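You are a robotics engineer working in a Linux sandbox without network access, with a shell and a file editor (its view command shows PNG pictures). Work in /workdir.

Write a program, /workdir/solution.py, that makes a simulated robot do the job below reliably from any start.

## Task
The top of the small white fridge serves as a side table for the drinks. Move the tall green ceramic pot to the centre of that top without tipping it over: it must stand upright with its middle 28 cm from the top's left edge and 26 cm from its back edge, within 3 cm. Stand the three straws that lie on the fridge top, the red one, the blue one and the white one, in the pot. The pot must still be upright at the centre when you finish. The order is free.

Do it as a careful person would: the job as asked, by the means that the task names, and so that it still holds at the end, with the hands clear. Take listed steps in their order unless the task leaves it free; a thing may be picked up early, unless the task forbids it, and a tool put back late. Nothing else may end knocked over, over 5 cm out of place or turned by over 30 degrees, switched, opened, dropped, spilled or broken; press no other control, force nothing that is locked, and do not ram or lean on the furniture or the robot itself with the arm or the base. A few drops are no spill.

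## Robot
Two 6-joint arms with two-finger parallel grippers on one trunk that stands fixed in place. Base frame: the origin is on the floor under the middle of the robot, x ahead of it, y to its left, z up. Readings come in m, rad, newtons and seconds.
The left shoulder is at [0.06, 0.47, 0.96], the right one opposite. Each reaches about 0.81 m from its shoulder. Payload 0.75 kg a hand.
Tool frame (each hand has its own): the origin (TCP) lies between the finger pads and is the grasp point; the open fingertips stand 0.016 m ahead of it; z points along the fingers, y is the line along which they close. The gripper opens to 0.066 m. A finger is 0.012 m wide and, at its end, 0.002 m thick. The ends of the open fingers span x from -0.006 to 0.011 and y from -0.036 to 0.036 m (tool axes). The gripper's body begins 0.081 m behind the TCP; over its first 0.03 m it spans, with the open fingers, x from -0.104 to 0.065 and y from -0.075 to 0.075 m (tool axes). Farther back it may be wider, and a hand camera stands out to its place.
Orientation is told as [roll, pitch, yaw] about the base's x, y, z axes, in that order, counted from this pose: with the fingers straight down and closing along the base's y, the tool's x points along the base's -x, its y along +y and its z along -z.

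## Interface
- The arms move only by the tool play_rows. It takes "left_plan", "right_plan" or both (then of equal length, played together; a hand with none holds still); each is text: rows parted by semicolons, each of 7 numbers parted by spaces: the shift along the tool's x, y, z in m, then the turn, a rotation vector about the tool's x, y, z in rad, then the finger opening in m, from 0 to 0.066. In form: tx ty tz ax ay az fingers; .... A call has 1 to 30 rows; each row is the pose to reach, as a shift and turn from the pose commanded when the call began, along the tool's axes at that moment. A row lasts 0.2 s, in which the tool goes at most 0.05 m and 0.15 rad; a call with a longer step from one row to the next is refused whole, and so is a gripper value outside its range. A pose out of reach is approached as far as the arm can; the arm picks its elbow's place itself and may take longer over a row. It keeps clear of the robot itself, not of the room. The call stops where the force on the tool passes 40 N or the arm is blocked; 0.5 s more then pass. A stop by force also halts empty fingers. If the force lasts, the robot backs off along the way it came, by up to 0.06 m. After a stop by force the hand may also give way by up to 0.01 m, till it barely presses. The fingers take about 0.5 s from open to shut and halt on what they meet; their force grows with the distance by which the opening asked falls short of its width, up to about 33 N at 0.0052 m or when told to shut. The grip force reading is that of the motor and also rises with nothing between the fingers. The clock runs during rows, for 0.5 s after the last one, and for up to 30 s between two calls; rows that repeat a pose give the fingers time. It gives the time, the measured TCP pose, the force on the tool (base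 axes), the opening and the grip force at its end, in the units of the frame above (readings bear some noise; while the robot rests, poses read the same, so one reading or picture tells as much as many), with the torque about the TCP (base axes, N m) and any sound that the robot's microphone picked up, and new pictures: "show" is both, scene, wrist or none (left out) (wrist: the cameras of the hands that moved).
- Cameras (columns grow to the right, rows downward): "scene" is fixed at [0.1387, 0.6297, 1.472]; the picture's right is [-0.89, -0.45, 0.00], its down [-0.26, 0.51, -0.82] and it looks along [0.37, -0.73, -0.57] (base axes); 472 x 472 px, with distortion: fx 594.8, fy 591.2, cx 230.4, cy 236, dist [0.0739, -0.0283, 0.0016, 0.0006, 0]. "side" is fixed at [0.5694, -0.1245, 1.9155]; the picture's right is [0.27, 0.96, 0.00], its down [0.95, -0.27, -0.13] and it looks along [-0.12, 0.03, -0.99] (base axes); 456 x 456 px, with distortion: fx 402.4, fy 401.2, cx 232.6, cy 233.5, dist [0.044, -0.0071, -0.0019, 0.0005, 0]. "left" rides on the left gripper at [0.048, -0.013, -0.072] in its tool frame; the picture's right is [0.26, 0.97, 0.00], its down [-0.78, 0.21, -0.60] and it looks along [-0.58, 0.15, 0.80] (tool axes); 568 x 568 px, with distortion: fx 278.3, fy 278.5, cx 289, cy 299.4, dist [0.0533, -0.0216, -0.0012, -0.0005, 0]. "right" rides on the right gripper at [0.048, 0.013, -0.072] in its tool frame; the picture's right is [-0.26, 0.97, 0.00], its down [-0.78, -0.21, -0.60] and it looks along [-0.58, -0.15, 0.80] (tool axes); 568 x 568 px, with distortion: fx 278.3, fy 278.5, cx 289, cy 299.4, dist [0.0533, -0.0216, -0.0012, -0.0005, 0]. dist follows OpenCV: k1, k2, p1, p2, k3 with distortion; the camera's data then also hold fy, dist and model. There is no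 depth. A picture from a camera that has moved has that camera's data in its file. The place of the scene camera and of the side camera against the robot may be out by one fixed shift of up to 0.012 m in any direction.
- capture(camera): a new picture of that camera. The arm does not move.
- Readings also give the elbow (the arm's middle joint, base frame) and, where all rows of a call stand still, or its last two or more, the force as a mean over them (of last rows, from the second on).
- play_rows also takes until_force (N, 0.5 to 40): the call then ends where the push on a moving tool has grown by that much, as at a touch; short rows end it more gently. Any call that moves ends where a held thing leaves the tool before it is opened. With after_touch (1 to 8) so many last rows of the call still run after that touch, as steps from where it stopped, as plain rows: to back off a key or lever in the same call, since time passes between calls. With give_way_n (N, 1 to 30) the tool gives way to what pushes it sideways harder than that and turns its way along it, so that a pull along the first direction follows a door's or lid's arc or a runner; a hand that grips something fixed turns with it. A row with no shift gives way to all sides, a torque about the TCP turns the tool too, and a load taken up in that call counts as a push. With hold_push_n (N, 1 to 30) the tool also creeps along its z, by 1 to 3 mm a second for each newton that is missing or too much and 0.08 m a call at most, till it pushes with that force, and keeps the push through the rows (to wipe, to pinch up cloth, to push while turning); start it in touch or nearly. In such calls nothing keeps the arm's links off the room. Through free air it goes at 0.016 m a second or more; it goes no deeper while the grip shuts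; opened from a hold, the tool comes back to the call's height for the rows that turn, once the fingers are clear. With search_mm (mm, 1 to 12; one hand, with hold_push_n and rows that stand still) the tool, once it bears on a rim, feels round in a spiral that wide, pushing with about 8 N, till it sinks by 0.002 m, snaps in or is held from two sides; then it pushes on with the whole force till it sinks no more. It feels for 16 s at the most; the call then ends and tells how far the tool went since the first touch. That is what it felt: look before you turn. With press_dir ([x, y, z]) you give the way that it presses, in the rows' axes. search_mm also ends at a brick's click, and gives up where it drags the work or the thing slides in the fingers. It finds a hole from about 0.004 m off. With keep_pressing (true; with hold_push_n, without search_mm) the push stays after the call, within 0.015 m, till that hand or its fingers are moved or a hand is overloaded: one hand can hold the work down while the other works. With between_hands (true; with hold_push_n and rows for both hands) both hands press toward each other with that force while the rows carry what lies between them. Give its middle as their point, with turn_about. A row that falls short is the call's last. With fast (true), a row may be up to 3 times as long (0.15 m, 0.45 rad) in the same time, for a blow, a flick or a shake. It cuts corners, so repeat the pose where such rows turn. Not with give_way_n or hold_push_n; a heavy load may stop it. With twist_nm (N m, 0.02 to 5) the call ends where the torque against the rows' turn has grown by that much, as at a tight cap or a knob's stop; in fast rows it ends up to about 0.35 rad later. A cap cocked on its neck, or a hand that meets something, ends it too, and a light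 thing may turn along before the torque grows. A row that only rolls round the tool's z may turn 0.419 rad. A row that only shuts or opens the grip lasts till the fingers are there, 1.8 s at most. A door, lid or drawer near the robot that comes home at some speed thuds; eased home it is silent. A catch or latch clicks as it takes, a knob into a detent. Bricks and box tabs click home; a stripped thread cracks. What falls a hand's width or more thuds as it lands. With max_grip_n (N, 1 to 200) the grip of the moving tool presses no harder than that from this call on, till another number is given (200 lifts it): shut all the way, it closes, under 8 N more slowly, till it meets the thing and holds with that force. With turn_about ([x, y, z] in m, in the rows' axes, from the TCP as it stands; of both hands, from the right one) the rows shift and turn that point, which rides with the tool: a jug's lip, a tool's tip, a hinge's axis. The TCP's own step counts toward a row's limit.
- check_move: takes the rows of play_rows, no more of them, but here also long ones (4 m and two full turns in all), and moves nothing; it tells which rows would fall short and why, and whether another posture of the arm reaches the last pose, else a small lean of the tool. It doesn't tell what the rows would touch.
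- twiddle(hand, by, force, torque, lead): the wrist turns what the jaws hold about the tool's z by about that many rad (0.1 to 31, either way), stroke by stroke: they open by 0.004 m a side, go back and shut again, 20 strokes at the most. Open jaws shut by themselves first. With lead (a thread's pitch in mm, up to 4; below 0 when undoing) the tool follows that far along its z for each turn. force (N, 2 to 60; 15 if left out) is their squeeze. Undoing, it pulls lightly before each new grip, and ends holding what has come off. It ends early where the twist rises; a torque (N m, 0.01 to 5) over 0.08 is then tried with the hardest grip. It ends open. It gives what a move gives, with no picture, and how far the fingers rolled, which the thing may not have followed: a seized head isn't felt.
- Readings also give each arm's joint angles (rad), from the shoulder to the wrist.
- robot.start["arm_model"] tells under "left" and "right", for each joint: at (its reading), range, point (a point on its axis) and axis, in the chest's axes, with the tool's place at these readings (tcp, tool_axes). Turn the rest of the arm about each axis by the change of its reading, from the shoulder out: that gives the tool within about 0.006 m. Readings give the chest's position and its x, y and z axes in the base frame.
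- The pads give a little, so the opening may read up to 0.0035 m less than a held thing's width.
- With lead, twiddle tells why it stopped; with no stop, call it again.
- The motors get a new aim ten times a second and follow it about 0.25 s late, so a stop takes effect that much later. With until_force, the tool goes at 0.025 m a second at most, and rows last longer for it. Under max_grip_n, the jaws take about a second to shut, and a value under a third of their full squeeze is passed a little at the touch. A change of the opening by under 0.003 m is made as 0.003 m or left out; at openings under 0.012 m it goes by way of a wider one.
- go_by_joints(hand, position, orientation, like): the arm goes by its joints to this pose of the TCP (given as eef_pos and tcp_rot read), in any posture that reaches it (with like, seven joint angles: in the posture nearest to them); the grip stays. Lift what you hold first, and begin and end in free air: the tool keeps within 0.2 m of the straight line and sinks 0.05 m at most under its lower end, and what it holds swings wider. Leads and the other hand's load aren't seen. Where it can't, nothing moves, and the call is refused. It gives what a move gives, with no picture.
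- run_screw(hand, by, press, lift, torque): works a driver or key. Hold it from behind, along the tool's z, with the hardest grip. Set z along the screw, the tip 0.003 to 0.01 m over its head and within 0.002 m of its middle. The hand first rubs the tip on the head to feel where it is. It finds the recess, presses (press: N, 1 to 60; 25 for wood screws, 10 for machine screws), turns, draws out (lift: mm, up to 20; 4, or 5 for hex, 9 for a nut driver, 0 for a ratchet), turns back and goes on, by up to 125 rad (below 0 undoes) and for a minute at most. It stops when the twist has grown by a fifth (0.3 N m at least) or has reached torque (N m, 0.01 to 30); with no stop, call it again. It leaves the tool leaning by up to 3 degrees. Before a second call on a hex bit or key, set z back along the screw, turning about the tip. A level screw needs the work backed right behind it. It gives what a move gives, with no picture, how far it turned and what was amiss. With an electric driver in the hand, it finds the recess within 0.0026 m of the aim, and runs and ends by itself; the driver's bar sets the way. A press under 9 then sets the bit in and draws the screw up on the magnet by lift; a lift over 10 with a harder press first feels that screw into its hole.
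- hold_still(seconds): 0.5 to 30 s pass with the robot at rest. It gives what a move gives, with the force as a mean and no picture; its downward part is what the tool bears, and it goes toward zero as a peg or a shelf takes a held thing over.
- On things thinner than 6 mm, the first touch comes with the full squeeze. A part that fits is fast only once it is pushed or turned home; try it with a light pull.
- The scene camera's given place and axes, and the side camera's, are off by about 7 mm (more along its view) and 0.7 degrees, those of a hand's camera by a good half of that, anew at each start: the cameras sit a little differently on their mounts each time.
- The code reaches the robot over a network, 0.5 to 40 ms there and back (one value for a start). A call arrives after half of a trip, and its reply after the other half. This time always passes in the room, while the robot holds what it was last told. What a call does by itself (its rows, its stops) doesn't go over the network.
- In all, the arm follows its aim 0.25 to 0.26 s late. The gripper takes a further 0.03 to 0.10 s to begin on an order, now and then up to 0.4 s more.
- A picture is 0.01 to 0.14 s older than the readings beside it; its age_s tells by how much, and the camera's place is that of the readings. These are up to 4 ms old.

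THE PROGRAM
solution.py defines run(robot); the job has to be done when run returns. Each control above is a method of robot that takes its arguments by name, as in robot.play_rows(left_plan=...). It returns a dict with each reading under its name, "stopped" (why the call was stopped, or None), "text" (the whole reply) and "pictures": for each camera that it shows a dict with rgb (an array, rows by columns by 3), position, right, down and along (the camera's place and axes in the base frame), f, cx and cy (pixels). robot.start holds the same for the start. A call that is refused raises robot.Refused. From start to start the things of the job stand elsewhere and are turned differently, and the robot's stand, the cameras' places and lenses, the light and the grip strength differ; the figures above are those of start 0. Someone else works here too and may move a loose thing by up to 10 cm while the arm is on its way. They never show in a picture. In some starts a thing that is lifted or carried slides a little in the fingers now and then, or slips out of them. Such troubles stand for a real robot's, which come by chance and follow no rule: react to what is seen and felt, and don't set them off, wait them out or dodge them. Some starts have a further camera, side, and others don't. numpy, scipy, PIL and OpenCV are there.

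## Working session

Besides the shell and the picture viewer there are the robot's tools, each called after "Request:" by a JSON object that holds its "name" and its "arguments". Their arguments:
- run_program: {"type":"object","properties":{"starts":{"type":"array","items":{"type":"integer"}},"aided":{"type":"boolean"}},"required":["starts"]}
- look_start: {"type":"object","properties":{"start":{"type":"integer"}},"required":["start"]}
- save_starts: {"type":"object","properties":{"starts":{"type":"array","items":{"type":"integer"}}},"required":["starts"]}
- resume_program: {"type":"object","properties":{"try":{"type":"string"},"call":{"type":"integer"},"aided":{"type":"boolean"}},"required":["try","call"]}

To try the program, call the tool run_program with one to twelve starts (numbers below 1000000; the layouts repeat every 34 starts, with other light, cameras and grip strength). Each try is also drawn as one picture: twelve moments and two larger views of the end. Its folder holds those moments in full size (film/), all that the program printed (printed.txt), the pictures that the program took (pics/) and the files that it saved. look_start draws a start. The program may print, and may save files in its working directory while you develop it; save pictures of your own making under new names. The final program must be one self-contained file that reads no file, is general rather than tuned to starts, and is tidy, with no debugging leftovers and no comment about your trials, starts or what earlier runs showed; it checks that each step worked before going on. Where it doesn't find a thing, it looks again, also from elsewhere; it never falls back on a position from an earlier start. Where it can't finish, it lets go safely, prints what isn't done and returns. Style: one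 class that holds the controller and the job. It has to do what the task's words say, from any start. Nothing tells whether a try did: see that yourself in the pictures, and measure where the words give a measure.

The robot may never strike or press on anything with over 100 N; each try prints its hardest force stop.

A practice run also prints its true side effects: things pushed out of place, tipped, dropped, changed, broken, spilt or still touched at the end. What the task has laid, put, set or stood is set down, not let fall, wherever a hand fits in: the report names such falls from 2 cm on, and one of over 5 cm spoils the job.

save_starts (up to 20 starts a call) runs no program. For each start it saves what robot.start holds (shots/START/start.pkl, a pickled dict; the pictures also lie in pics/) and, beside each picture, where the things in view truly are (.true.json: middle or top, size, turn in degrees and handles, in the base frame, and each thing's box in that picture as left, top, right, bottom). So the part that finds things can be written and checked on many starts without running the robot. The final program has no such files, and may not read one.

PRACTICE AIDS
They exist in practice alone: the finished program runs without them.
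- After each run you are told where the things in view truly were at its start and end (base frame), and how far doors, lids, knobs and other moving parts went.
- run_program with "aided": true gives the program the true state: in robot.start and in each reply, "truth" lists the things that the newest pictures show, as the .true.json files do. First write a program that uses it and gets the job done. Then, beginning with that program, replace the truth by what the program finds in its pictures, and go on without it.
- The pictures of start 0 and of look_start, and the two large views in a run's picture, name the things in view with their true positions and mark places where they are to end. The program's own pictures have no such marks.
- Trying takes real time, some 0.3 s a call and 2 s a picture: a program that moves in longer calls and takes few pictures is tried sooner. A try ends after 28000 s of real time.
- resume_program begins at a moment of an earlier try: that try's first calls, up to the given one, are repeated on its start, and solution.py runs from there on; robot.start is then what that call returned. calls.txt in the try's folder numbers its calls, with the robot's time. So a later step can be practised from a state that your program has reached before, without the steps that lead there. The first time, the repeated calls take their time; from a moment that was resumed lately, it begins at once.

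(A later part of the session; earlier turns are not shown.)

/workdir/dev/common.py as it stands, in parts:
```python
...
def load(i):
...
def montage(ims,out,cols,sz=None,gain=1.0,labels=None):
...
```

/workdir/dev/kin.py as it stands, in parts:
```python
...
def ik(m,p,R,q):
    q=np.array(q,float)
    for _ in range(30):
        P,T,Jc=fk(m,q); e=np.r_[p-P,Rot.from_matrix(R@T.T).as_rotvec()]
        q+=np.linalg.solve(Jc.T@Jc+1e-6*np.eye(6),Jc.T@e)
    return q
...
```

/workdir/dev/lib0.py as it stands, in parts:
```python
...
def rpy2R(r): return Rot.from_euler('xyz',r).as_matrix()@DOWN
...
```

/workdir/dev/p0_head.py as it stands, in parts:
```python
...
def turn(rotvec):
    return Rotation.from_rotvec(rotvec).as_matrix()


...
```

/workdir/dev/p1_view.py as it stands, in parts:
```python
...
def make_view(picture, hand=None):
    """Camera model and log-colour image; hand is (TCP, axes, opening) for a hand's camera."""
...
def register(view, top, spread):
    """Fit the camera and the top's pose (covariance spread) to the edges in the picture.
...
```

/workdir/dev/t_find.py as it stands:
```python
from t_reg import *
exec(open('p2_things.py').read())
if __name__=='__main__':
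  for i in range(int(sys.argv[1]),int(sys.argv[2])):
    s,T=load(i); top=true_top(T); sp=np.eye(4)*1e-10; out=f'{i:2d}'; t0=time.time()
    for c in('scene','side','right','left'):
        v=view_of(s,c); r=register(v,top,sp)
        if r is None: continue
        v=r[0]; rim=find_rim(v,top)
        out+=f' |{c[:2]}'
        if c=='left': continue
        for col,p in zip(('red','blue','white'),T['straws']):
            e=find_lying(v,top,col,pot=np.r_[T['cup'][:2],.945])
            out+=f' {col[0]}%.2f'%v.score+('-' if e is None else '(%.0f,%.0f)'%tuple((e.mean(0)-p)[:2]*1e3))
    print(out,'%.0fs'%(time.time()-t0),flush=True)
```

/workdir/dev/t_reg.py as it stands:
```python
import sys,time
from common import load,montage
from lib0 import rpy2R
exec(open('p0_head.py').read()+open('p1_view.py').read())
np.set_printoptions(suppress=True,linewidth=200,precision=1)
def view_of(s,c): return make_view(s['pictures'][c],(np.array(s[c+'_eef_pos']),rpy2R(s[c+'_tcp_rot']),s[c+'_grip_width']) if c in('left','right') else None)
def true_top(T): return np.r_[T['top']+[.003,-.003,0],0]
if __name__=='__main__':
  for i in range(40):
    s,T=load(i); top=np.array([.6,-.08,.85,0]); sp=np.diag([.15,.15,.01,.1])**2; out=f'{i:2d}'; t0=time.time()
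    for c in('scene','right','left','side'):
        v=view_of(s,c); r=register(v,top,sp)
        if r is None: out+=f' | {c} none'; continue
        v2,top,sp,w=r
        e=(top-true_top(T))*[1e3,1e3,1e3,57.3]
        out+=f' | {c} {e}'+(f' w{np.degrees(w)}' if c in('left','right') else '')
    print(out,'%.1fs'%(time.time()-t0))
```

```bash
cd /workdir/dev; cat > tr.py <<'E'
from kin import *
import sys
np.set_printoptions(suppress=True,linewidth=200,precision=0)
d=sys.argv[1]
D=pickle.load(open(d+'/log.pkl','rb')); T=pickle.load(open(d+'/trace.pkl','rb')); S=D['start']
est={h:(np.array(S[h+'_eef_pos']),rpy2R(S[h+'_tcp_rot'])) for h in('left','right')}; tru=dict(est); qp={h:np.array(S[h+'_joint angles'])[J] for h in est}
for tag,h,(c,C),r in T:
    m=S['arm_model'][h]; q=np.array(r[h+'_joint angles'])[J]
    e,Em=est[h]; t,Tm=tru[h]; t=t+Tm@Em.T@(c-e); Tm=Tm@Em.T@C; est[h]=(c,C)
    if r['stopped']: t,Tm=np.array(r[h+'_eef_pos']),rpy2R(r[h+'_tcp_rot'])
    tru[h]=(t,Tm)
    if tag!='touch': print(tag[:2],h[0],'dp',(r[h+'_eef_pos']-t)*1e3,'dq',(q-qp[h])*1e3,'lag',(ik(m,t,Tm,q)-q)*1e3,'S' if r['stopped'] else '')
    qp[h]=q
E
python3 tr.py ../runs/004_start9;  python3 -c "
from common import *
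L=pickle.load(open('../runs/004_start4/log.pkl','rb'))['log']
L=[L[k] for k in (0,1,2,3,6,8,9,10)]
montage([e['pic']['rgb'] for e in L],'o.png',4,400,1.3,[e['tag']+' '+e['cam'] for e in L])
"
```

```text
mo l dp [-3.  1. -3.] dq [1084. -335.   96.   -7.  204. 1084.] lag [ -7.  12. -22.   7.   9.  -8.] 
mo r dp [0. 0. 0.] dq [   90.   475. -1000.    65.   605.  -145.] lag [-0.  2. -2. -1.  3. -0.] S
mo r dp [ 0.  1. -9.] dq [ -202.  -161.   634.   -70.  -602. -1454.] lag [ -1. -23.   8.  -3. -13.  -3.] 
mo r dp [-4. -0.  6.] dq [  -44.   117.   -14.     3.  -138. -1609.] lag [ -2.  21. -14.  -3.  -2.  -7.] 
mo r dp [-0.  1. 11.] dq [  -1.   75.  129.    0. -221.   -2.] lag [ -2.  27. -11.  -3.   6.  -5.] 
ea r dp [-1. -1. -8.] dq [ 0.  0.  0.  0. 11.  0.] lag [ -1. -13.  -6.   0.   8.  -0.] 
cl r dp [-1. -0. -7.] dq [ 0. -2.  0.  0.  0.  0.] lag [ -1. -11.  -6.   0.   8.  -0.] 
mo r dp [  0.   1. -18.] dq [   0. -121. -258.    0.  398.   -2.] lag [ -2. -23. -20.   0.  15.   1.] 
mo r dp [-2. -2.  5.] dq [  54.   20. -452.   -5.  391. 1056.] lag [  2.  24. -27.  -1.  16.  11.] 
mo r dp [  3.   3. -12.] dq [ -91. -346.  674.  394. -987.  180.] lag [ -3. -20.  -2.   4.  -2.   3.] 
mo r dp [-3. -1.  5.] dq [  54.  216.  101. 1674. -445. -789.] lag [  0.  15. -10.   4.  -4.   5.] 
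mo l dp [-19.  11.  -1.] dq [  -57.  1075. -1408.   393.     2. -1230.] lag [    -16.  196946. -393888.    6527.  152755.   -5435.] 
mo l dp [-12.  -1. -18.] dq [ 368. -499.  900. -437. -531.  834.] lag [ -43.  -15.  -14.   77.  -43. -126.] 
mo l dp [-7. -3. -8.] dq [ 323.  333. -563. -361.  389.  749.] lag [ -23.  -79.  123.   30. -119.  -46.] 
mo l dp [-29. -18.   7.] dq [-506. -892.  918.  384.  316. -159.] lag [-135.   19.    7.   28.  -66. -202.] 
sm r dp [-2. -1. 11.] dq [   0.   34.   33.  119.   37. -135.] lag [ 0. 15.  5.  9.  3. -2.] 
sm r dp [-3. -1. 11.] dq [  0.   1.   7.  14.   5. -14.] lag [ 0. 18.  2.  6.  2. -1.] 
sm r dp [-2. -1. 11.] dq [  0.   7.   2.   8.   4. -12.] lag [ 0. 15.  4.  8.  3. -1.] 
sm r dp [-2. -0.  4.] dq [  0.   0.   1. -10.   0.  14.] lag [ 0.  9. -4.  1. -5.  6.] 
sm r dp [-1.  1. -7.] dq [  0.   0.  -6. -35. -12.  40.] lag [  0.  -4. -12.  -2.  -8.   9.] 
sm r dp [  1.   2. -14.] dq [  0.   0. -16. -40. -14.  46.] lag [  0. -15. -12.  -3.  -8.  10.] 
sm r dp [  1.   2. -16.] dq [  0.   0.  -7. -14.  -6.  15.] lag [  0. -18. -10.  -2.  -7.  10.] 
sm r dp [ -1.   3. -11.] dq [  0.  -1. -12. -14.   0.  16.] lag [ -3.  -9. -12.  -2.  -7.   9.] 
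sm r dp [-3.  2. -4.] dq [ -4.   0. -18. -16.  -1.  18.] lag [-3. -0. -9.  1. -6.  5.] 
sm r dp [-5.  0.  5.] dq [-12.  15. -49. -43.   0.  48.] lag [ -2.  15. -11.  -3.  -6.   8.] 
sm r dp [-1.  0.  5.] dq [  0.   2.   0.   7.   0. -10.] lag [ 1.  4.  4.  5. -6.  2.] 
sm r dp [ 1.  0. -0.] dq [  2.   0.  13.  12.   0. -12.] lag [ 3. -5.  7.  6. -6. -1.] 
sm r dp [  6.   2. -20.] dq [ 10.   0.  52.  45.   0. -51.] lag [  4. -34.   4.   7.  -6.   1.] 
sm r dp [  4.   2. -20.] dq [ 7. -2.  2.  7. -4. -5.] lag [  2. -27.  -7.  -0.  -8.   7.] 
sm r dp [  3.   1. -18.] dq [ 6. -1. -6.  0. -7.  2.] lag [  2. -20. -11.  -1.  -8.   7.] 
sm r dp [  3.   4. -17.] dq [-2.  0. -1. -2.  0.  1.] lag [ -2. -26.  -0.   2.  -1.   4.] 
sm r dp [  3.   4. -20.] dq [-4. -2. 10.  0.  5. -1.] lag [ -3. -29.  -1.   2.   0.   4.] 
mo r dp [  3.   0. -17.] dq [  -64.  -272.   -87. -1700.   426.   823.] lag [  4. -17. -21.  -8.  10.   9.] 
mo r dp [-2. -2.  5.] dq [  99.  347. -691. -404.  997. -158.] lag [  1.  26. -29.  -3.  18.  -5.] 
mo r dp [ 0.  0. -5.] dq [  -55.   -30.   494.     3.  -443. -1072.] lag [-2. -6. -6.  0.  6.  1.] 
mo r dp [2. 0. 9.] dq [  -2.   86.  195.    2. -306.   -4.] lag [ 1. 17.  1. -2.  0.  6.] 
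mo r dp [2. 1. 7.] dq [  0.   1.   5.   0. -10.   0.] lag [ 1. 16. -4. -2. 10.  6.] 
mo r dp [  0.   0. -19.] dq [   0.  -75. -242.    0.  370.    0.] lag [  0. -23. -22.  -2.  15.   5.] 
```

View /workdir/dev/o.png

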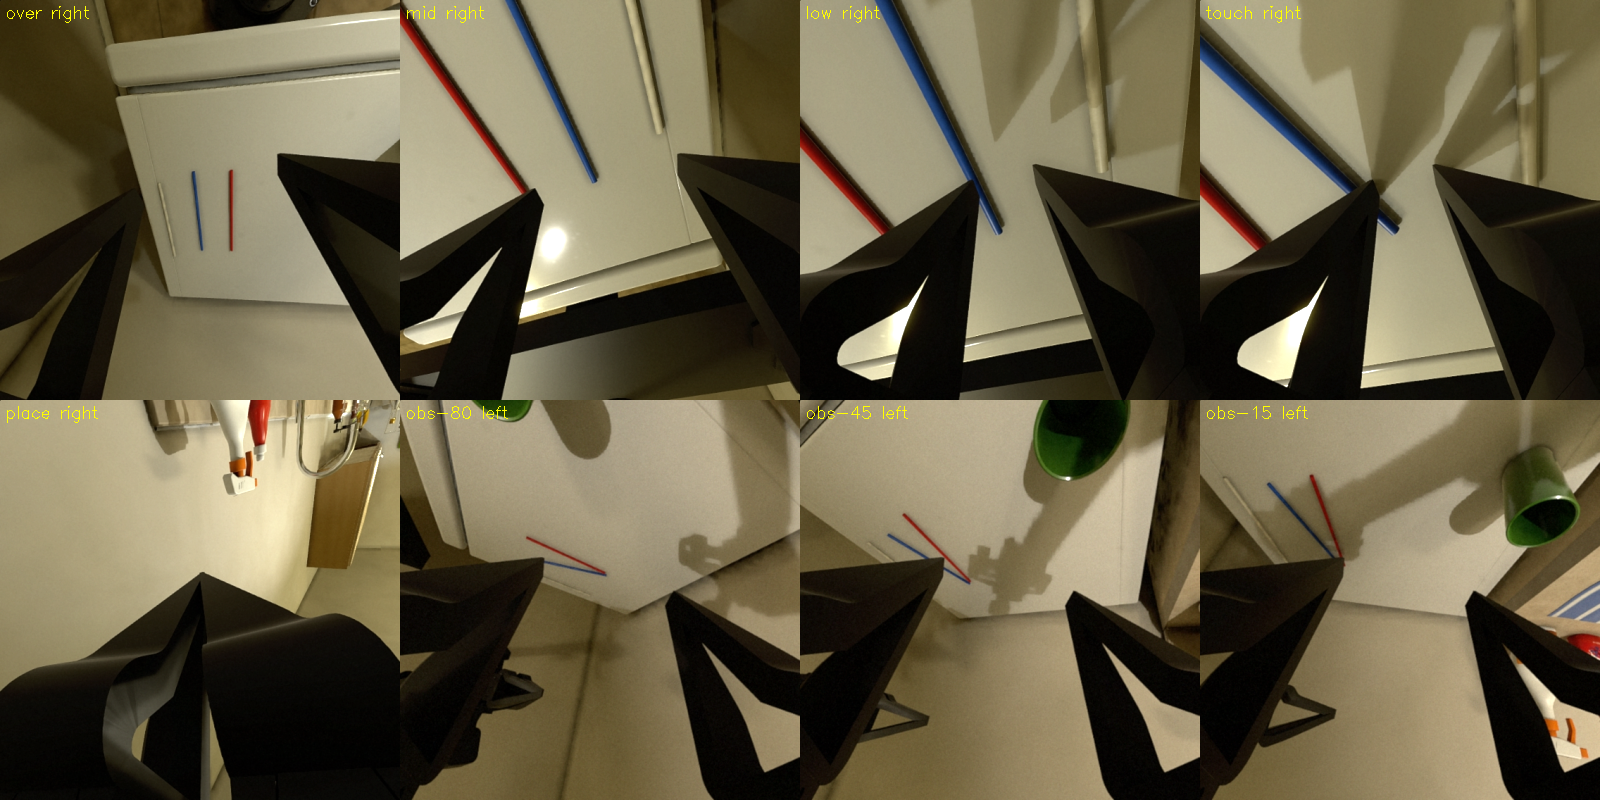

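```bash
cd /workdir/dev; cat > t_err.py <<'E'
from t_find import *
import pickle
top=np.array([.603,-.063,.85,0])
for d in ('003_start4','004_start4','004_start9'):
  D=pickle.load(open(f'../runs/{d}/log.pkl','rb')); print(d)
  for e in [dict(cam='right',pic=D['start']['pictures']['right'],read=D['start'],tag='start')]+D['log']:
    h=e['cam']; r=e['read']
    if h not in('left','right'): continue
    P,R=np.array(r[h+'_eef_pos']),rpy2R(r[h+'_tcp_rot'])
    v=make_view(e['pic'],(P,R,r[h+'_grip_width'])); g=register(v,top,np.eye(4)*1e-10)
    if g is None: print('  ',e['tag'],'-',end=''); continue
    w=g[3]; Pt=g[0].position+turn(w)@(P-v.position)
    print('\n  ',e['tag'],h[0],'world',np.degrees(w),'tool',np.degrees(R.T@w),'dTCP',(Pt-P)*1e3,end='')
  print()
E
python3 t_err.py
```

```text
003_start4

   start r world [-2.9 -2.6 -2.8] tool [ 2.9 -2.6  2.8] dTCP [10.2 -3.2 -5.1]
   high r world [-2.2 -1.8 -4.1] tool [ 2.2 -1.8  4.1] dTCP [ 2.5 -4.5 -0.5]
   mid r world [-2.3 -1.7 -3.4] tool [ 2.3 -1.7  3.3] dTCP [ 0.6 -2.2 -1.6]   low -   lower -   shut -
   t35 r world [-1.1 -1.4 -2. ] tool [ 2.5 -0.5  0.7] dTCP [ 5.6  0.6 -4.5]   t70 -
   flip r world [0.7 1.1 0.7] tool [ 1.1 -0.2  0.9] dTCP [-2.4  2.  -0.2]
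   fliplow r world [0.7 1.3 2.2] tool [ 2.6 -0.2  0.5] dTCP [-3.9  3.7  0.3]
   obs l world [-2.3  1.5  0.9] tool [ 2.6 -0.4 -1.3] dTCP [-2.1 -2.7  3.6]
004_start4

   start r world [-2.9 -2.6 -2.8] tool [ 2.9 -2.6  2.8] dTCP [10.2 -3.2 -5.1]
   over r world [-3.2 -2.8 -4.7] tool [ 3.2 -1.8  5.1] dTCP [ 4.7  0.4 -8.7]   mid -   low -   touch -   closed -   up -   place -
   obs-80 l world [-2.5  2.1  0.5] tool [ 2.1 -1.9 -1.7] dTCP [ 8.1 -4.6  7.5]
   obs-45 l world [-2.4  1.4  1. ] tool [ 2.  -0.6 -2.2] dTCP [-3.6 -1.9  0.6]
   obs-15 l world [-1.8  1.7  0.4] tool [ 1.6  1.4 -1.3] dTCP [-2.6 -1.8 -1.9]
004_start9

   start r world [ 0.8  3.3 -4.1] tool [-0.8  3.3  4. ] dTCP [ 1.7 -2.6 -8.8]
   over r world [-0.1  3.5 -2.6] tool [-1.1  3.4  2.5] dTCP [ 4.5 -4.9 -3.3]
   mid r world [ 0.2  2.4 -3.8] tool [-0.3 -2.2  3.8] dTCP [-5.5  3.9  4.9]   low -   touch -   closed -   up -   place -
   obs-80 l world [-2.1 -1.2  0.1] tool [-0.6 -2.3  0.2] dTCP [ 2.7 -2.6 14.8]
   obs-45 l world [-2.2  1.1  0.4] tool [ 2.  -0.6 -1.4] dTCP [7.6 2.9 3.7]
   obs-15 l world [-1.8  1.1 -0.2] tool [ 1.8  0.8 -0.7] dTCP [-3.6 -0.6  3.7]
```

```bash
cd /workdir/dev; ls -la; cat p0_head.py; cat p1_view.py
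```

```text
total 11836
drwxr-xr-x 2 agent agent    4096 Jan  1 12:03 .
drwxr-xr-x 7 agent agent    4096 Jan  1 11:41 ..
-rw-r--r-- 1 agent agent    1239 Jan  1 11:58 a.txt
-rw-r--r-- 1 agent agent    1247 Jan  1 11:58 b.txt
-rw-r--r-- 1 agent agent    2531 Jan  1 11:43 common.py
-rw-r--r-- 1 agent agent 1650427 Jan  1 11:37 crop.png
-rw-r--r-- 1 agent agent     742 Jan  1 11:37 crop.py
-rw-r--r-- 1 agent agent    1330 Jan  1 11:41 e1.py
-rw-r--r-- 1 agent agent    2570 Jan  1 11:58 e2.py
-rw-r--r-- 1 agent agent     915 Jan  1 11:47 f1.py
-rw-r--r-- 1 agent agent    1386 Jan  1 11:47 kin.py
-rw-r--r-- 1 agent agent    2239 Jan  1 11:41 lib0.py
-rw-r--r-- 1 agent agent 1718221 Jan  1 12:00 o.png
-rw-r--r-- 1 agent agent    1798 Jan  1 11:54 p0_head.py
-rw-r--r-- 1 agent agent    8898 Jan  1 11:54 p1_view.py
-rw-r--r-- 1 agent agent    7055 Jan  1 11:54 p2_things.py
-rw-r--r-- 1 agent agent     698 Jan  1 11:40 r1.py
-rw-r--r-- 1 agent agent    1324 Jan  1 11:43 r2.py
-rw-r--r-- 1 agent agent     579 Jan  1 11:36 sheet.py
-rw-r--r-- 1 agent agent 2741442 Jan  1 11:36 sheet_right.png
-rw-r--r-- 1 agent agent 2937329 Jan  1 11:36 sheet_scene.png
-rw-r--r-- 1 agent agent 2952894 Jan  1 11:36 sheet_side.png
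-rw-r--r-- 1 agent agent     303 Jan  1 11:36 summ.py
-rw-r--r-- 1 agent agent     724 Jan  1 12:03 t_err.py
-rw-r--r-- 1 agent agent     717 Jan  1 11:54 t_find.py
-rw-r--r-- 1 agent agent     895 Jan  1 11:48 t_reg.py
-rw-r--r-- 1 agent agent    1149 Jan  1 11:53 t_rim.py
-rw-r--r-- 1 agent agent     506 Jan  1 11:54 t_rim2.py
-rw-r--r-- 1 agent agent     763 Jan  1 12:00 tr.py
"""Move the green pot to the centre of the fridge top and stand the three straws in it."""
from types import SimpleNamespace

import cv2
import numpy as np
from scipy import ndimage
from scipy.optimize import least_squares
from scipy.spatial.transform import Rotation

UP = np.array([0.0, 0.0, 1.0])
FINGERS_DOWN = np.diag([-1.0, 1.0, -1.0])
TIP_AHEAD = 0.016
WIDE_OPEN = 0.066

# Edges of the fridge top, counted from the place where the pot is to stand (m).
BACK, LEFT, RIGHT = 0.263, 0.275, -0.269
FRONT, DOOR_BACK, DOOR_FRONT = -0.248, -0.263, -0.309
FRIDGE_HEIGHT = 0.85

POT_HEIGHT, POT_FLOOR = 0.095, 0.009
RIM_OUTER, RIM_INNER, POT_FOOT = 0.031, 0.028, 0.026
STRAW_LENGTH, STRAW_RADIUS = 0.197, 0.003


# ---------------------------------------------------------------- geometry

def unit(v):
    return v / np.linalg.norm(v, axis=-1, keepdims=True)


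def turn(rotvec):
    return Rotation.from_rotvec(rotvec).as_matrix()


def rotvec(matrix):
    return Rotation.from_matrix(matrix).as_rotvec()


def heading(angle):
    """Level unit vector(s) at this angle from the base's x."""
    return np.stack([np.cos(angle), np.sin(angle), np.zeros_like(angle)], -1)


def bearing(v):
    return np.arctan2(v[1], v[0])


def level_distance(a, b):
    return np.linalg.norm((np.asarray(a) - b)[..., :2], axis=-1)


def tool_axes(azimuth, tilt):
    """Tool axes with the fingers raised by tilt from straight down toward azimuth."""
    return turn(azimuth * UP) @ turn([0, -tilt, 0]) @ FINGERS_DOWN


def segment_distance(point, a, b):
    """Level distance of point(s) from the segment a-b."""
    along, offset = (b - a)[:2], (point - a)[..., :2]
    share = np.clip(offset @ along / max(along @ along, 1e-12), 0, 1)
    return np.linalg.norm(offset - np.multiply.outer(share, along), axis=-1)


# ---------------------------------------------------------------- pictures

def make_view(picture, hand=None):
    """Camera model and log-colour image; hand is (TCP, axes, opening) for a hand's camera."""
    smooth = cv2.GaussianBlur(picture["rgb"].astype(np.float32), (0, 0), 0.7)
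    view = SimpleNamespace(
        position=np.array(picture["position"], float),
        axes=np.array([picture["right"], picture["down"], picture["along"]], float),
        focal=np.array([picture["f"], picture.get("fy", picture["f"])], float),
        centre=np.array([picture["cx"], picture["cy"]], float),
        dist=np.array(picture.get("dist", np.zeros(5)), float),
        log=np.log(smooth + 6), grey=np.log(smooth.mean(2) + 6),
        free=np.ones(smooth.shape[:2], np.uint8), on_hand=hand is not None)
    if hand is not None:
        tcp, axes, opening = hand
        outline = [(0.006, 0, TIP_AHEAD), (0.006, 0.003, TIP_AHEAD), (-0.006, 0, TIP_AHEAD),
                   (0.012, 0.014, -0.01), (0.024, 0, -0.045), (0.024, 0.035, -0.045),
                   (0, 0.07, -0.06), (-0.06, 0, -0.085), (-0.06, 0.08, -0.085)]
        for side in (-1, 1):
            corners = [(x, side * (opening / 2 + y), z) for x, y, z in outline]
            pixels = project(view, tcp + np.array(corners) @ axes.T)
            cv2.fillConvexPoly(view.free, cv2.convexHull(pixels.astype(np.int32)), 0)
        view.free = cv2.erode(view.free, np.ones((17, 17), np.uint8))
    return view


def moved(view, rotation=np.zeros(3), shift=np.zeros(3)):
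    """The same picture with the camera turned about itself and shifted."""
    return SimpleNamespace(**{**vars(view), "position": view.position + shift,
                              "axes": view.axes @ turn(rotation).T})


def project(view, points):
    local = (points - view.position) @ view.axes.T
    depth = np.maximum(local[..., 2], 1e-4)
    x, y = local[..., 0] / depth, local[..., 1] / depth
    k1, k2, p1, p2, k3 = view.dist
    r2 = np.minimum(x * x + y * y, 2.5)
    gain = 1 + r2 * (k1 + r2 * (k2 + r2 * k3))
    x, y = np.clip(x, -5, 5), np.clip(y, -5, 5)
    bent = np.stack([x * gain + 2 * p1 * x * y + p2 * (r2 + 2 * x * x),
                     y * gain + p1 * (r2 + 2 * y * y) + 2 * p2 * x * y], -1)
    return bent * view.focal + view.centre


def rays(view, pixels):
    matrix = np.array([[view.focal[0], 0, view.centre[0]], [0, view.focal[1], view.centre[1]], [0, 0, 1]])
    flat = cv2.undistortPoints(np.asarray(pixels, float).reshape(-1, 1, 2), matrix, view.dist).reshape(-1, 2)
    return unit(np.c_[flat, np.ones(len(flat))] @ view.axes)


def sample(image, pixels):
    """The image's values at these pixels; 0 outside it."""
    flat = pixels.reshape(-1, 2).astype(np.float32)
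    padded = np.concatenate([flat, np.zeros((-len(flat) % 1024, 2), np.float32)]).reshape(-1, 1024, 2)
    values = cv2.remap(image, padded, None, cv2.INTER_LINEAR)
    return values.reshape(-1, *image.shape[2:])[:len(flat)].reshape(pixels.shape[:-1] + image.shape[2:])


def visible(view, pixels):
    inside = np.all((pixels > 3) & (pixels < np.array(view.free.shape[::-1]) - 4), axis=-1)
    return inside & (sample(view.free, pixels) > 0)


def image_normals(view, points, along, toward):
    """Pixels of points on a curve, and the curve's unit normals there on the side of toward."""
    pixels = project(view, points)
    tangent = unit(project(view, points + 1e-4 * along) - pixels + 1e-12)
    normal = np.stack([-tangent[..., 1], tangent[..., 0]], -1)
    side = np.sum((project(view, points + 1e-4 * toward) - pixels) * normal, -1, keepdims=True)
    return pixels, np.where(side < 0, -normal, normal)


def softened(misfit):
    """Residuals (in units of their expected size) in which outliers count little."""
    return misfit / (1 + misfit ** 2) ** 0.4


def find_steps(view, image, pixels, normals, reach, least):
    """Along each normal, the pixel at which the log image rises most, and whether there is one."""
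    offsets = np.arange(-reach - 1.5, reach + 1.6, 0.5)
    across = pixels[:, None] + offsets[:, None] * normals[:, None]
    sideways = np.stack([-normals[:, 1], normals[:, 0]], -1)[:, None]
    profile = sum(sample(image, across + k * sideways) for k in (-1.5, 0, 1.5)) / 3
    profile = np.exp(profile - profile.max(1, keepdims=True))
    rise = profile[:, 6:] - profile[:, :-6]
    rise[~(visible(view, across[:, 6:]) & visible(view, across[:, :-6]))] = 0
    best = np.argmax(rise * (1 - 0.5 * (offsets[3:-3] / reach) ** 2), axis=1)
    index = np.arange(len(best))
    near = np.abs(np.arange(rise.shape[1]) - best[:, None]) <= 3
    weight = np.maximum(rise - 0.5 * rise[index, best][:, None], 1e-9) * near
    found = pixels + (weight @ offsets[3:-3] / weight.sum(1))[:, None] * normals
    return found, (rise[index, best] > least) & visible(view, pixels)


# ---------------------------------------------------------------- the fridge top

def top_to_base(top, points):
    """top is (x, y, z, yaw) of the pot's place on the fridge top."""
    return top[:3] + points @ turn(top[3] * UP).T


def inside_top(top, points, margin):
    x, y, _ = np.moveaxis((points - top[:3]) @ turn(top[3] * UP), -1, 0)
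    return (x > FRONT + margin) & (x < BACK - margin) & (y > RIGHT + margin) & (y < LEFT - margin)


def top_outline(view, top):
    """Points on the top's edges, the way to their bright side, and the edge each belongs to."""
    edges = [(0, BACK, -1), (0, FRONT, 1), (0, DOOR_BACK, -1), (0, DOOR_FRONT, 1), (1, RIGHT, 1), (1, LEFT, -1)]
    camera = (view.position - top[:3]) @ turn(top[3] * UP)
    points, bright, names = [], [], []
    for name, (axis, place, sign) in enumerate(edges):
        if place == LEFT and camera[1] > LEFT + 0.1:
            continue  # from there the counter hides this edge
        for other in np.linspace(-0.24, 0.25, 36):
            points.append((place, other, 0) if axis == 0 else (other, place, 0))
            bright.append(sign * np.eye(3)[axis])
            names.append(name)
    return np.array(points), np.array(bright), np.array(names)


def register(view, top, spread):
    """Fit the camera and the top's pose (covariance spread) to the edges in the picture.

    Returns (corrected view, top, spread, the camera's turn), or None if the top isn't seen well enough.
    """
    points, bright, names = top_outline(view, top)
    along = np.cross(bright, UP)
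    unknown = spread[0, 0] > 0.03 ** 2
    grey = cv2.GaussianBlur(view.grey, (0, 0), 2.0 if view.on_hand else 1.0)
    _, normals = image_normals(view, top_to_base(top, points), along, bright)

    def contrast(pixels):
        step = (4.5 if view.on_hand else 2.5) * normals
        rise = sample(grey, pixels + step) - sample(grey, pixels - step)
        return np.sum(np.clip(rise / 0.2, -0.5, 1) * visible(view, pixels), axis=-1)

    start = np.zeros(10)
    if unknown:
        grid = np.arange(-0.24, 0.241, 0.008)
        shifts = np.stack(np.meshgrid(grid, grid, [0]), -1).reshape(-1, 3)
        yaws = np.radians(np.arange(-12, 13, 3))
        scores = np.array([contrast(project(view, top_to_base(top + [0, 0, 0, yaw], points) + shifts[:, None]))
                           for yaw in yaws])
        yaw, shift = np.unravel_index(np.argmax(scores), scores.shape)
        start[6:] = *shifts[shift], yaws[yaw]
    else:
        widest = np.radians(9 if view.on_hand else 3)
        grid = np.linspace(-widest, widest, 21)
        turns = np.stack(np.meshgrid(grid, grid, grid[2:-2:2]), -1).reshape(-1, 3) @ view.axes
        scores = contrast(project(view, view.position + (top_to_base(top, points) - view.position) @ turn(turns)))
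        start[:3] = turns[np.argmax(scores * (1 - 0.1 * np.sum(turns ** 2, 1) / widest ** 2))]

    stiffness = np.zeros((10, 10))
    stiffness[:6, :6] = np.diag(1 / np.repeat([np.radians(3 if view.on_hand else 0.6), 0.007], 3))
    stiffness[6:, 6:] = np.linalg.cholesky(np.linalg.inv(spread)).T
    x = start
    for reach in (14, 9, 5, 3) if view.on_hand else (7, 5, 3, 2):
        pixels, normals = image_normals(moved(view, x[:3], x[3:6]), top_to_base(top + x[6:], points), along, bright)
        found, good = find_steps(view, view.grey, pixels, normals, reach, 0.04)
        if good.sum() < 20:
            return None

        def misfit(x):
            model = project(moved(view, x[:3], x[3:6]), top_to_base(top + x[6:], points[good]))
            return np.sum((model - found[good]) * normals[good], axis=1)

        fit = least_squares(lambda x: np.r_[0.6 * softened(misfit(x) / (0.35 * reach)), stiffness @ x],
                            x, x_scale=0.01)
        x = fit.x
    agree = names[good][np.abs(misfit(x)) < 2]
    if len(agree) < 0.5 * visible(view, pixels).sum() or min(np.sum(agree < 4), np.sum(agree >= 4)) < 8:
        return None
    return moved(view, x[:3], x[3:6]), top + x[6:], np.linalg.inv(fit.jac.T @ fit.jac)[6:, 6:], x[:3]
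```

```bash
cd /workdir/dev; cat p2_things.py; cat common.py; cat lib0.py; cat kin.py
```

```text
# ---------------------------------------------------------------- the pot

def balanced(view, top):
    """Log colours relative to the white of the fridge top."""
    grid = np.linspace(-0.22, 0.22, 45)
    pixels = project(view, top_to_base(top, np.stack(np.meshgrid(grid, grid, [0]), -1).reshape(-1, 3)))
    colours = sample(view.log, pixels[visible(view, pixels)])
    if len(colours) < 20:
        colours = view.log[view.free > 0]
    lit = colours[colours.sum(1) >= np.median(colours.sum(1))]
    return view.log - np.median(lit, axis=0).astype(np.float32)


def tint(colours, channel):
    """How far one channel stands out over the two others."""
    return colours[..., channel] - np.delete(colours, channel, axis=-1).max(-1)


def find_rim(view, top, near=None, within=0.05, height_spread=0.006):
    """Centre of the upright pot's rim, or None. Searches the whole top, or round near."""
    green = cv2.GaussianBlur(tint(balanced(view, top), 1), (0, 0), 1.0)
    dark_pot = view.grey - 1.5 * np.clip(green, 0, 0.4)
    if near is None:
        near, within = top[:3] + POT_HEIGHT * UP, 0.29
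    grid = np.arange(-within, within + 1e-6, 0.004)
    centres = near + np.stack(np.meshgrid(grid, grid, [0]), -1).reshape(-1, 1, 3)
    ring = heading(np.linspace(0, 2 * np.pi, 16, endpoint=False))
    inner, outer = project(view, centres + 0.023 * ring), project(view, centres + 0.037 * ring)
    body = project(view, centres - np.linspace(0.02, 0.08, 4)[:, None] * UP)
    seen = visible(view, inner) & visible(view, outer)
    rise = np.clip((sample(dark_pot, outer) - sample(dark_pot, inner)) / 0.5, -0.5, 1)
    edge = np.sum(rise * seen, 1) / np.maximum(seen.sum(1), 8)
    inside = np.concatenate([inner, body], 1)
    shown = visible(view, inside)
    colour = np.sum(np.clip(sample(green, inside) / 0.12, 0, 1) * shown, 1) / np.maximum(shown.sum(1), 8)
    best = np.argmax(edge + np.minimum(colour, 0.4) + 0.1 * seen.mean(1))
    if edge[best] < 0.6 or colour[best] < 0.15:
        return None

    rim = centres[best, 0]
    ring = heading(np.linspace(0, 2 * np.pi, 72, endpoint=False))
    # Where the outer wall faces the camera, the sharp edge is the rim's inner one.
    facing = np.sum(unit(view.position - rim - RIM_OUTER * ring) * ring, 1)
    circle = np.interp(facing, [-0.05, 0.25], [RIM_OUTER, RIM_INNER])[:, None] * ring
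    per_metre = view.focal[0] / np.linalg.norm(rim - view.position)
    for reach in np.maximum(per_metre * np.array([0.008, 0.005, 0.003]), 2):
        pixels, normals = image_normals(view, rim + circle, np.cross(UP, ring), ring)
        found, good = find_steps(view, dark_pot, pixels, normals, reach, 0.08)
        if good.sum() < 24:
            return None

        def misfit(centre):
            return np.sum((project(view, centre + circle[good]) - found[good]) * normals[good], 1) / per_metre

        scale = 0.5 * reach / per_metre
        rim = least_squares(lambda c: np.r_[0.25 * softened(misfit(c) / scale), (c[2] - near[2]) / height_spread],
                            rim, x_scale=0.01).x
    return rim if np.sum(np.abs(misfit(rim)) < 0.0025) >= max(24, 0.6 * good.sum()) else None


# ---------------------------------------------------------------- the straws

def straw_image(view, top, colour):
    """Channels: what marks a straw of this colour, and what speaks against it."""
    colours = balanced(view, top)
    red, blue = colours[..., 0] - colours[..., 1], colours[..., 2] - colours[..., 0]
    if colour == "white":
        coloured = cv2.GaussianBlur(np.maximum(red, blue), (0, 0), 1.2)
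        coloured -= cv2.medianBlur(np.clip(coloured * 250 + 100, 0, 255).astype(np.uint8), 31) / 250 - 0.4
        return np.dstack([view.grey, cv2.dilate(coloured, np.ones((5, 5), np.uint8))])
    return np.dstack([red if colour == "red" else blue, np.zeros_like(red)])


def bar_response(left, middle, right, colour):
    """How much three neighbouring samples of a straw_image look like a straw between two sides."""
    above = middle - np.maximum(left, right)
    if colour != "white":
        return np.clip(above[..., 0] / 0.13, 0, 1)
    below = np.minimum(left, right) - middle
    ridge = np.maximum(above[..., 0], 0.6 * below[..., 0])
    return np.clip(ridge / 0.06, 0, 1) * np.clip(2 - middle[..., 1] / 0.04, 0, 1)


def find_lying(view, top, colour, near=None, within=0.04, pot=None):
    """The two ends of the straw where it lies on the top, or None. near: its expected ends."""
    step, height = 0.0015, top[2] + STRAW_RADIUS
    if near is None:
        middle, half, angles = top[:3], (0.37, 0.37), np.radians(np.arange(0, 180, 2.0))
    else:
        middle, half = near.mean(0), (STRAW_LENGTH / 2 + 0.04 + within, within + 0.01)
        angles = bearing(near[1] - near[0]) + np.radians(np.arange(-16, 16.1, 1))
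    size = np.hypot(*half) if near is not None else half[0]
    grid = np.arange(-size, size, step)
    places = np.stack(np.meshgrid(middle[0] + grid, middle[1] + grid, [height]), -1)[:, :, 0]
    pixels = project(view, places)
    seen = visible(view, pixels) & (sample(balanced(view, top).mean(2), pixels) > -1.6)
    if near is None:
        seen &= inside_top(top, places, 0.003)
    if pot is not None:
        foot = pot - POT_HEIGHT * UP
        behind = view.position + (pot - view.position) * (height - view.position[2]) / (pot[2] - view.position[2])
        seen &= segment_distance(places, foot, behind) > 0.045
    plan = np.dstack([sample(straw_image(view, top, colour), pixels), seen.astype(np.float32)])

    along, across = np.meshgrid(np.arange(-half[0], half[0], step), np.arange(-half[1], half[1], step))
    length, gap = round(STRAW_LENGTH / step), 4
    best = (0, None)
    for angle in angles:
        axis, side = heading(angle)[:2], heading(angle + np.pi / 2)[:2]
        source = ((along[..., None] * axis + across[..., None] * side + size) / step).astype(np.float32)
        strip = cv2.blur(cv2.remap(plan, source, None, cv2.INTER_LINEAR), (9, 1))
        left, centre, right = np.roll(strip, gap, 0), strip, np.roll(strip, -gap, 0)
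        shown = (np.minimum(left[..., 2], right[..., 2]) > 0.99).astype(np.float32)
        response = bar_response(left[..., :2], centre[..., :2], right[..., :2], colour) * shown
        gain = response - 0.35 * shown
        within_ends = ndimage.uniform_filter1d(gain, length, axis=1, mode="constant")
        beyond = ndimage.uniform_filter1d(response, length + 60, axis=1, mode="constant") * (1 + 60 / length) \
            - ndimage.uniform_filter1d(response, length, axis=1, mode="constant")
        score = within_ends - beyond
        if near is not None:
            score -= 0.03 * (along ** 2 + across ** 2) / within ** 2
        spot = np.unravel_index(np.argmax(score), score.shape)
        if score[spot] > best[0]:
            centre = np.r_[middle[:2] + along[spot] * axis + across[spot] * side, height]
            best = (score[spot], centre + np.outer([-0.5, 0.5], STRAW_LENGTH * heading(angle)))
    view.score = best[0]
    return best[1] if best[0] > 0.15 else None


import pickle,numpy as np,json,glob,os
def load(i):
    s=pickle.load(open(f'/workdir/shots/{i}/start.pkl','rb'))
    th={}
    for f in glob.glob(f'/workdir/shots/{i}/pics/*.true.json'):
        for t in json.load(open(f))['things']:
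            th[(t['name'],tuple(t.get('centre',t.get('top'))))]=t
    T={'straws':[]}
    for t in th.values():
        if t['name']=='fridge top': T['top']=np.array(t['top']); T['topyaw']=t['yaw']
        elif t['name']=='straw cup' and 'centre' in t: T['cup']=np.array(t['centre'])
        elif t['name']=='straw': T['straws'].append(np.array(t['centre']))
    T['straws'].sort(key=lambda p:-p[1])
    return s,T
import cv2
def project(p,P):
    P=np.asarray(P,float); d=P-p['position']
    x=d@p['right']; y=d@p['down']; z=d@p['along']; z=np.where(z>1e-4,z,1e-4); x=x/z; y=y/z
    k1,k2,p1,p2,k3=p.get('dist',np.zeros(5)); r2=np.minimum(x*x+y*y,3); g=1+k1*r2+k2*r2*r2+k3*r2**3
    xd=x*g+2*p1*x*y+p2*(r2+2*x*x); yd=y*g+p1*(r2+2*y*y)+2*p2*x*y
    return np.stack([p['f']*xd+p['cx'],p.get('fy',p['f'])*yd+p['cy']],-1)
def rect(p,z,x0,x1,y0,y1,res):
    xs=np.arange(x1,x0,-res); ys=np.arange(y1,y0,-res)
    X,Y=np.meshgrid(xs,ys,indexing='ij'); uv=project(p,np.stack([X,Y,np.full_like(X,z)],-1)).astype(np.float32)
    return cv2.remap(p['rgb'],uv[...,0],uv[...,1],cv2.INTER_LINEAR)
def montage(ims,out,cols,sz=None,gain=1.0,labels=None):
    o=[]
    for k,im in enumerate(ims):
        im=im[:,:,::-1].copy()
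        if sz: im=cv2.resize(im,(sz,sz),interpolation=cv2.INTER_AREA)
        im=np.clip(im*gain,0,255).astype(np.uint8)
        if labels: cv2.putText(im,str(labels[k]),(5,18),0,0.55,(0,255,255),1)
        o.append(im)
    while len(o)%cols: o.append(np.zeros_like(o[0]))
    cv2.imwrite(out,np.vstack([np.hstack(o[k:k+cols]) for k in range(0,len(o),cols)]))
from scipy.spatial.transform import Rotation as Rot
from scipy.optimize import least_squares
from scipy import ndimage as ndi
def adjust(p,x):
    q=dict(p); R=Rot.from_rotvec(x[:3]).as_matrix()
    for k in('right','down','along'): q[k]=R@p[k]
    q['position']=p['position']+x[3:6]; return q
def rays(p,uv):
    uv=np.asarray(uv,float).reshape(-1,1,2)
    K=np.array([[p['f'],0,p['cx']],[0,p.get('fy',p['f']),p['cy']],[0,0,1]])
    n=cv2.undistortPoints(uv,K,np.asarray(p.get('dist',np.zeros(5)),float)).reshape(-1,2)
    d=n[:,:1]*p['right']+n[:,1:]*p['down']+p['along']; return d/np.linalg.norm(d,axis=1,keepdims=True)
def onplane(p,uv,z):
    d=rays(p,uv); return p['position']+d*((z-p['position'][2])/d[:,2])[:,None]
import numpy as np, pickle, os, time
from scipy.spatial.transform import Rotation as Rot
DOWN=np.diag([-1.,1.,-1.])
def Rz(a): return Rot.from_rotvec([0,0,a]).as_matrix()
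def Ry(a): return Rot.from_rotvec([0,a,0]).as_matrix()
def rpy2R(r): return Rot.from_euler('xyz',r).as_matrix()@DOWN
def R2rpy(R): return Rot.from_matrix(R@DOWN).as_euler('xyz')
def tool(az,tilt,roll=0.): return Rz(az)@Ry(-tilt)@DOWN@Rz(roll)
class B:
    def __init__(s,robot):
        s.r=robot; s.last=robot.start; s.log=[]
        s.cmd={h:s.meas(h) for h in('left','right')}; s.g={'left':.066,'right':.066}
    def meas(s,h): return np.array(s.last[h+'_eef_pos']),rpy2R(s.last[h+'_tcp_rot'])
    def radial(s,h,p): return np.arctan2(p[1]-(.47 if h=='left' else -.47),p[0]-.06)
    def rep(s,h,tag):
        p,R=s.meas(h); c,C=s.cmd[h]; L=s.last
        print(f"{tag:10s} t={L['t']:.1f} {h[0]} p={p} dp={np.round((p-c)*1e3,1)} dr={np.round(np.degrees(Rot.from_matrix(R@C.T).as_rotvec()),1)} F={L[h+'_force']} g={L[h+'_grip_width']},{L[h+'_grasp_force']} q={L[h+'_joint angles']} {L['stopped'] or ''}")
    def move(s,h,p=None,R=None,g=None,step=.03,tag='move',hold=0,**kw):
        c,C=s.cmd[h]; p=c if p is None else np.array(p,float); R=C if R is None else R
        if g is not None: s.g[h]=g
        d=C.T@(p-c); w=Rot.from_matrix(C.T@R).as_rotvec()
        n=int(max(1,np.ceil(np.linalg.norm(d)/step),np.ceil(np.linalg.norm(w)/.13)))
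        rows=[np.r_[d*k/n,w*k/n,s.g[h]] for k in list(range(1,n+1))+[n]*hold]
        s.last=s.r.play_rows(**{h+'_plan':';'.join(' '.join('%.5f'%v for v in r) for r in rows)},**kw)
        s.cmd[h]=(p,R); s.rep(h,tag); return s.last
    def jump(s,h,p,R,like=None,tag='jump'):
        kw={} if like is None else {'like':list(like)}
        s.last=s.r.go_by_joints(hand=h,position=[float(v) for v in p],orientation=[float(v) for v in R2rpy(R)],**kw); s.cmd[h]=(np.array(p,float),R); s.rep(h,tag)
    def snap(s,cam,tag):
        r=s.r.capture(camera=cam); p=r['pictures'][cam]
        s.log.append(dict(tag=tag,cam=cam,pic=p,read={k:v for k,v in s.last.items() if k not in('pictures',)},truth=r.get('truth'),cmd=dict(s.cmd)))
        return p
    def save(s): pickle.dump(dict(start=s.r.start,log=s.log),open('log.pkl','wb'))
from common import *
from lib0 import rpy2R
J=[0,1,3,4,5,6]
def fk(m,q,chest=np.array([0,0,.96])):
    R=np.eye(3); t=np.zeros(3); ax=[];pt=[]
    for k,j in enumerate(J):
        a=np.array(m['axis'][j]); a/=np.linalg.norm(a); p=np.array(m['point'][j]); ax.append(R@a); pt.append(R@p+t)
        r=Rot.from_rotvec(a*(q[k]-m['at'][j])).as_matrix()
        t=R@(p-r@p)+t; R=R@r
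    P=R@np.array(m['tcp'])+t; T=R@np.array(m['tool_axes']).T
    Jc=np.array([np.r_[np.cross(a,P-p),a] for a,p in zip(ax,pt)]).T
    return P+chest,T,Jc
def ik(m,p,R,q):
    q=np.array(q,float)
    for _ in range(30):
        P,T,Jc=fk(m,q); e=np.r_[p-P,Rot.from_matrix(R@T.T).as_rotvec()]
        q+=np.linalg.solve(Jc.T@Jc+1e-6*np.eye(6),Jc.T@e)
    return q
if __name__=='__main__':
    np.set_printoptions(suppress=True,linewidth=200,precision=4)
    D=pickle.load(open('../runs/003_start4/log.pkl','rb')); m=D['start']['arm_model']['right']
    for h in('left','right'):
        mm=D['start']['arm_model'][h]
        P,T,Jc=fk(mm,np.zeros(6)); print(h,P,T,Jc,sep='\n')
    for e in D['log']:
        if e['cam']!='right': continue
        r=e['read']; q=np.array(r['right_joint angles'])[J]; P,T,_=fk(m,q)
        print(e['tag'],np.round((P-r['right_eef_pos'])*1e3,1),np.round(np.degrees(Rot.from_matrix(T@rpy2R(r['right_tcp_rot']).T).as_rotvec()),2),'lag',np.round((ik(m,*e['cmd']['right'],q)-q)*1e3,1))
```

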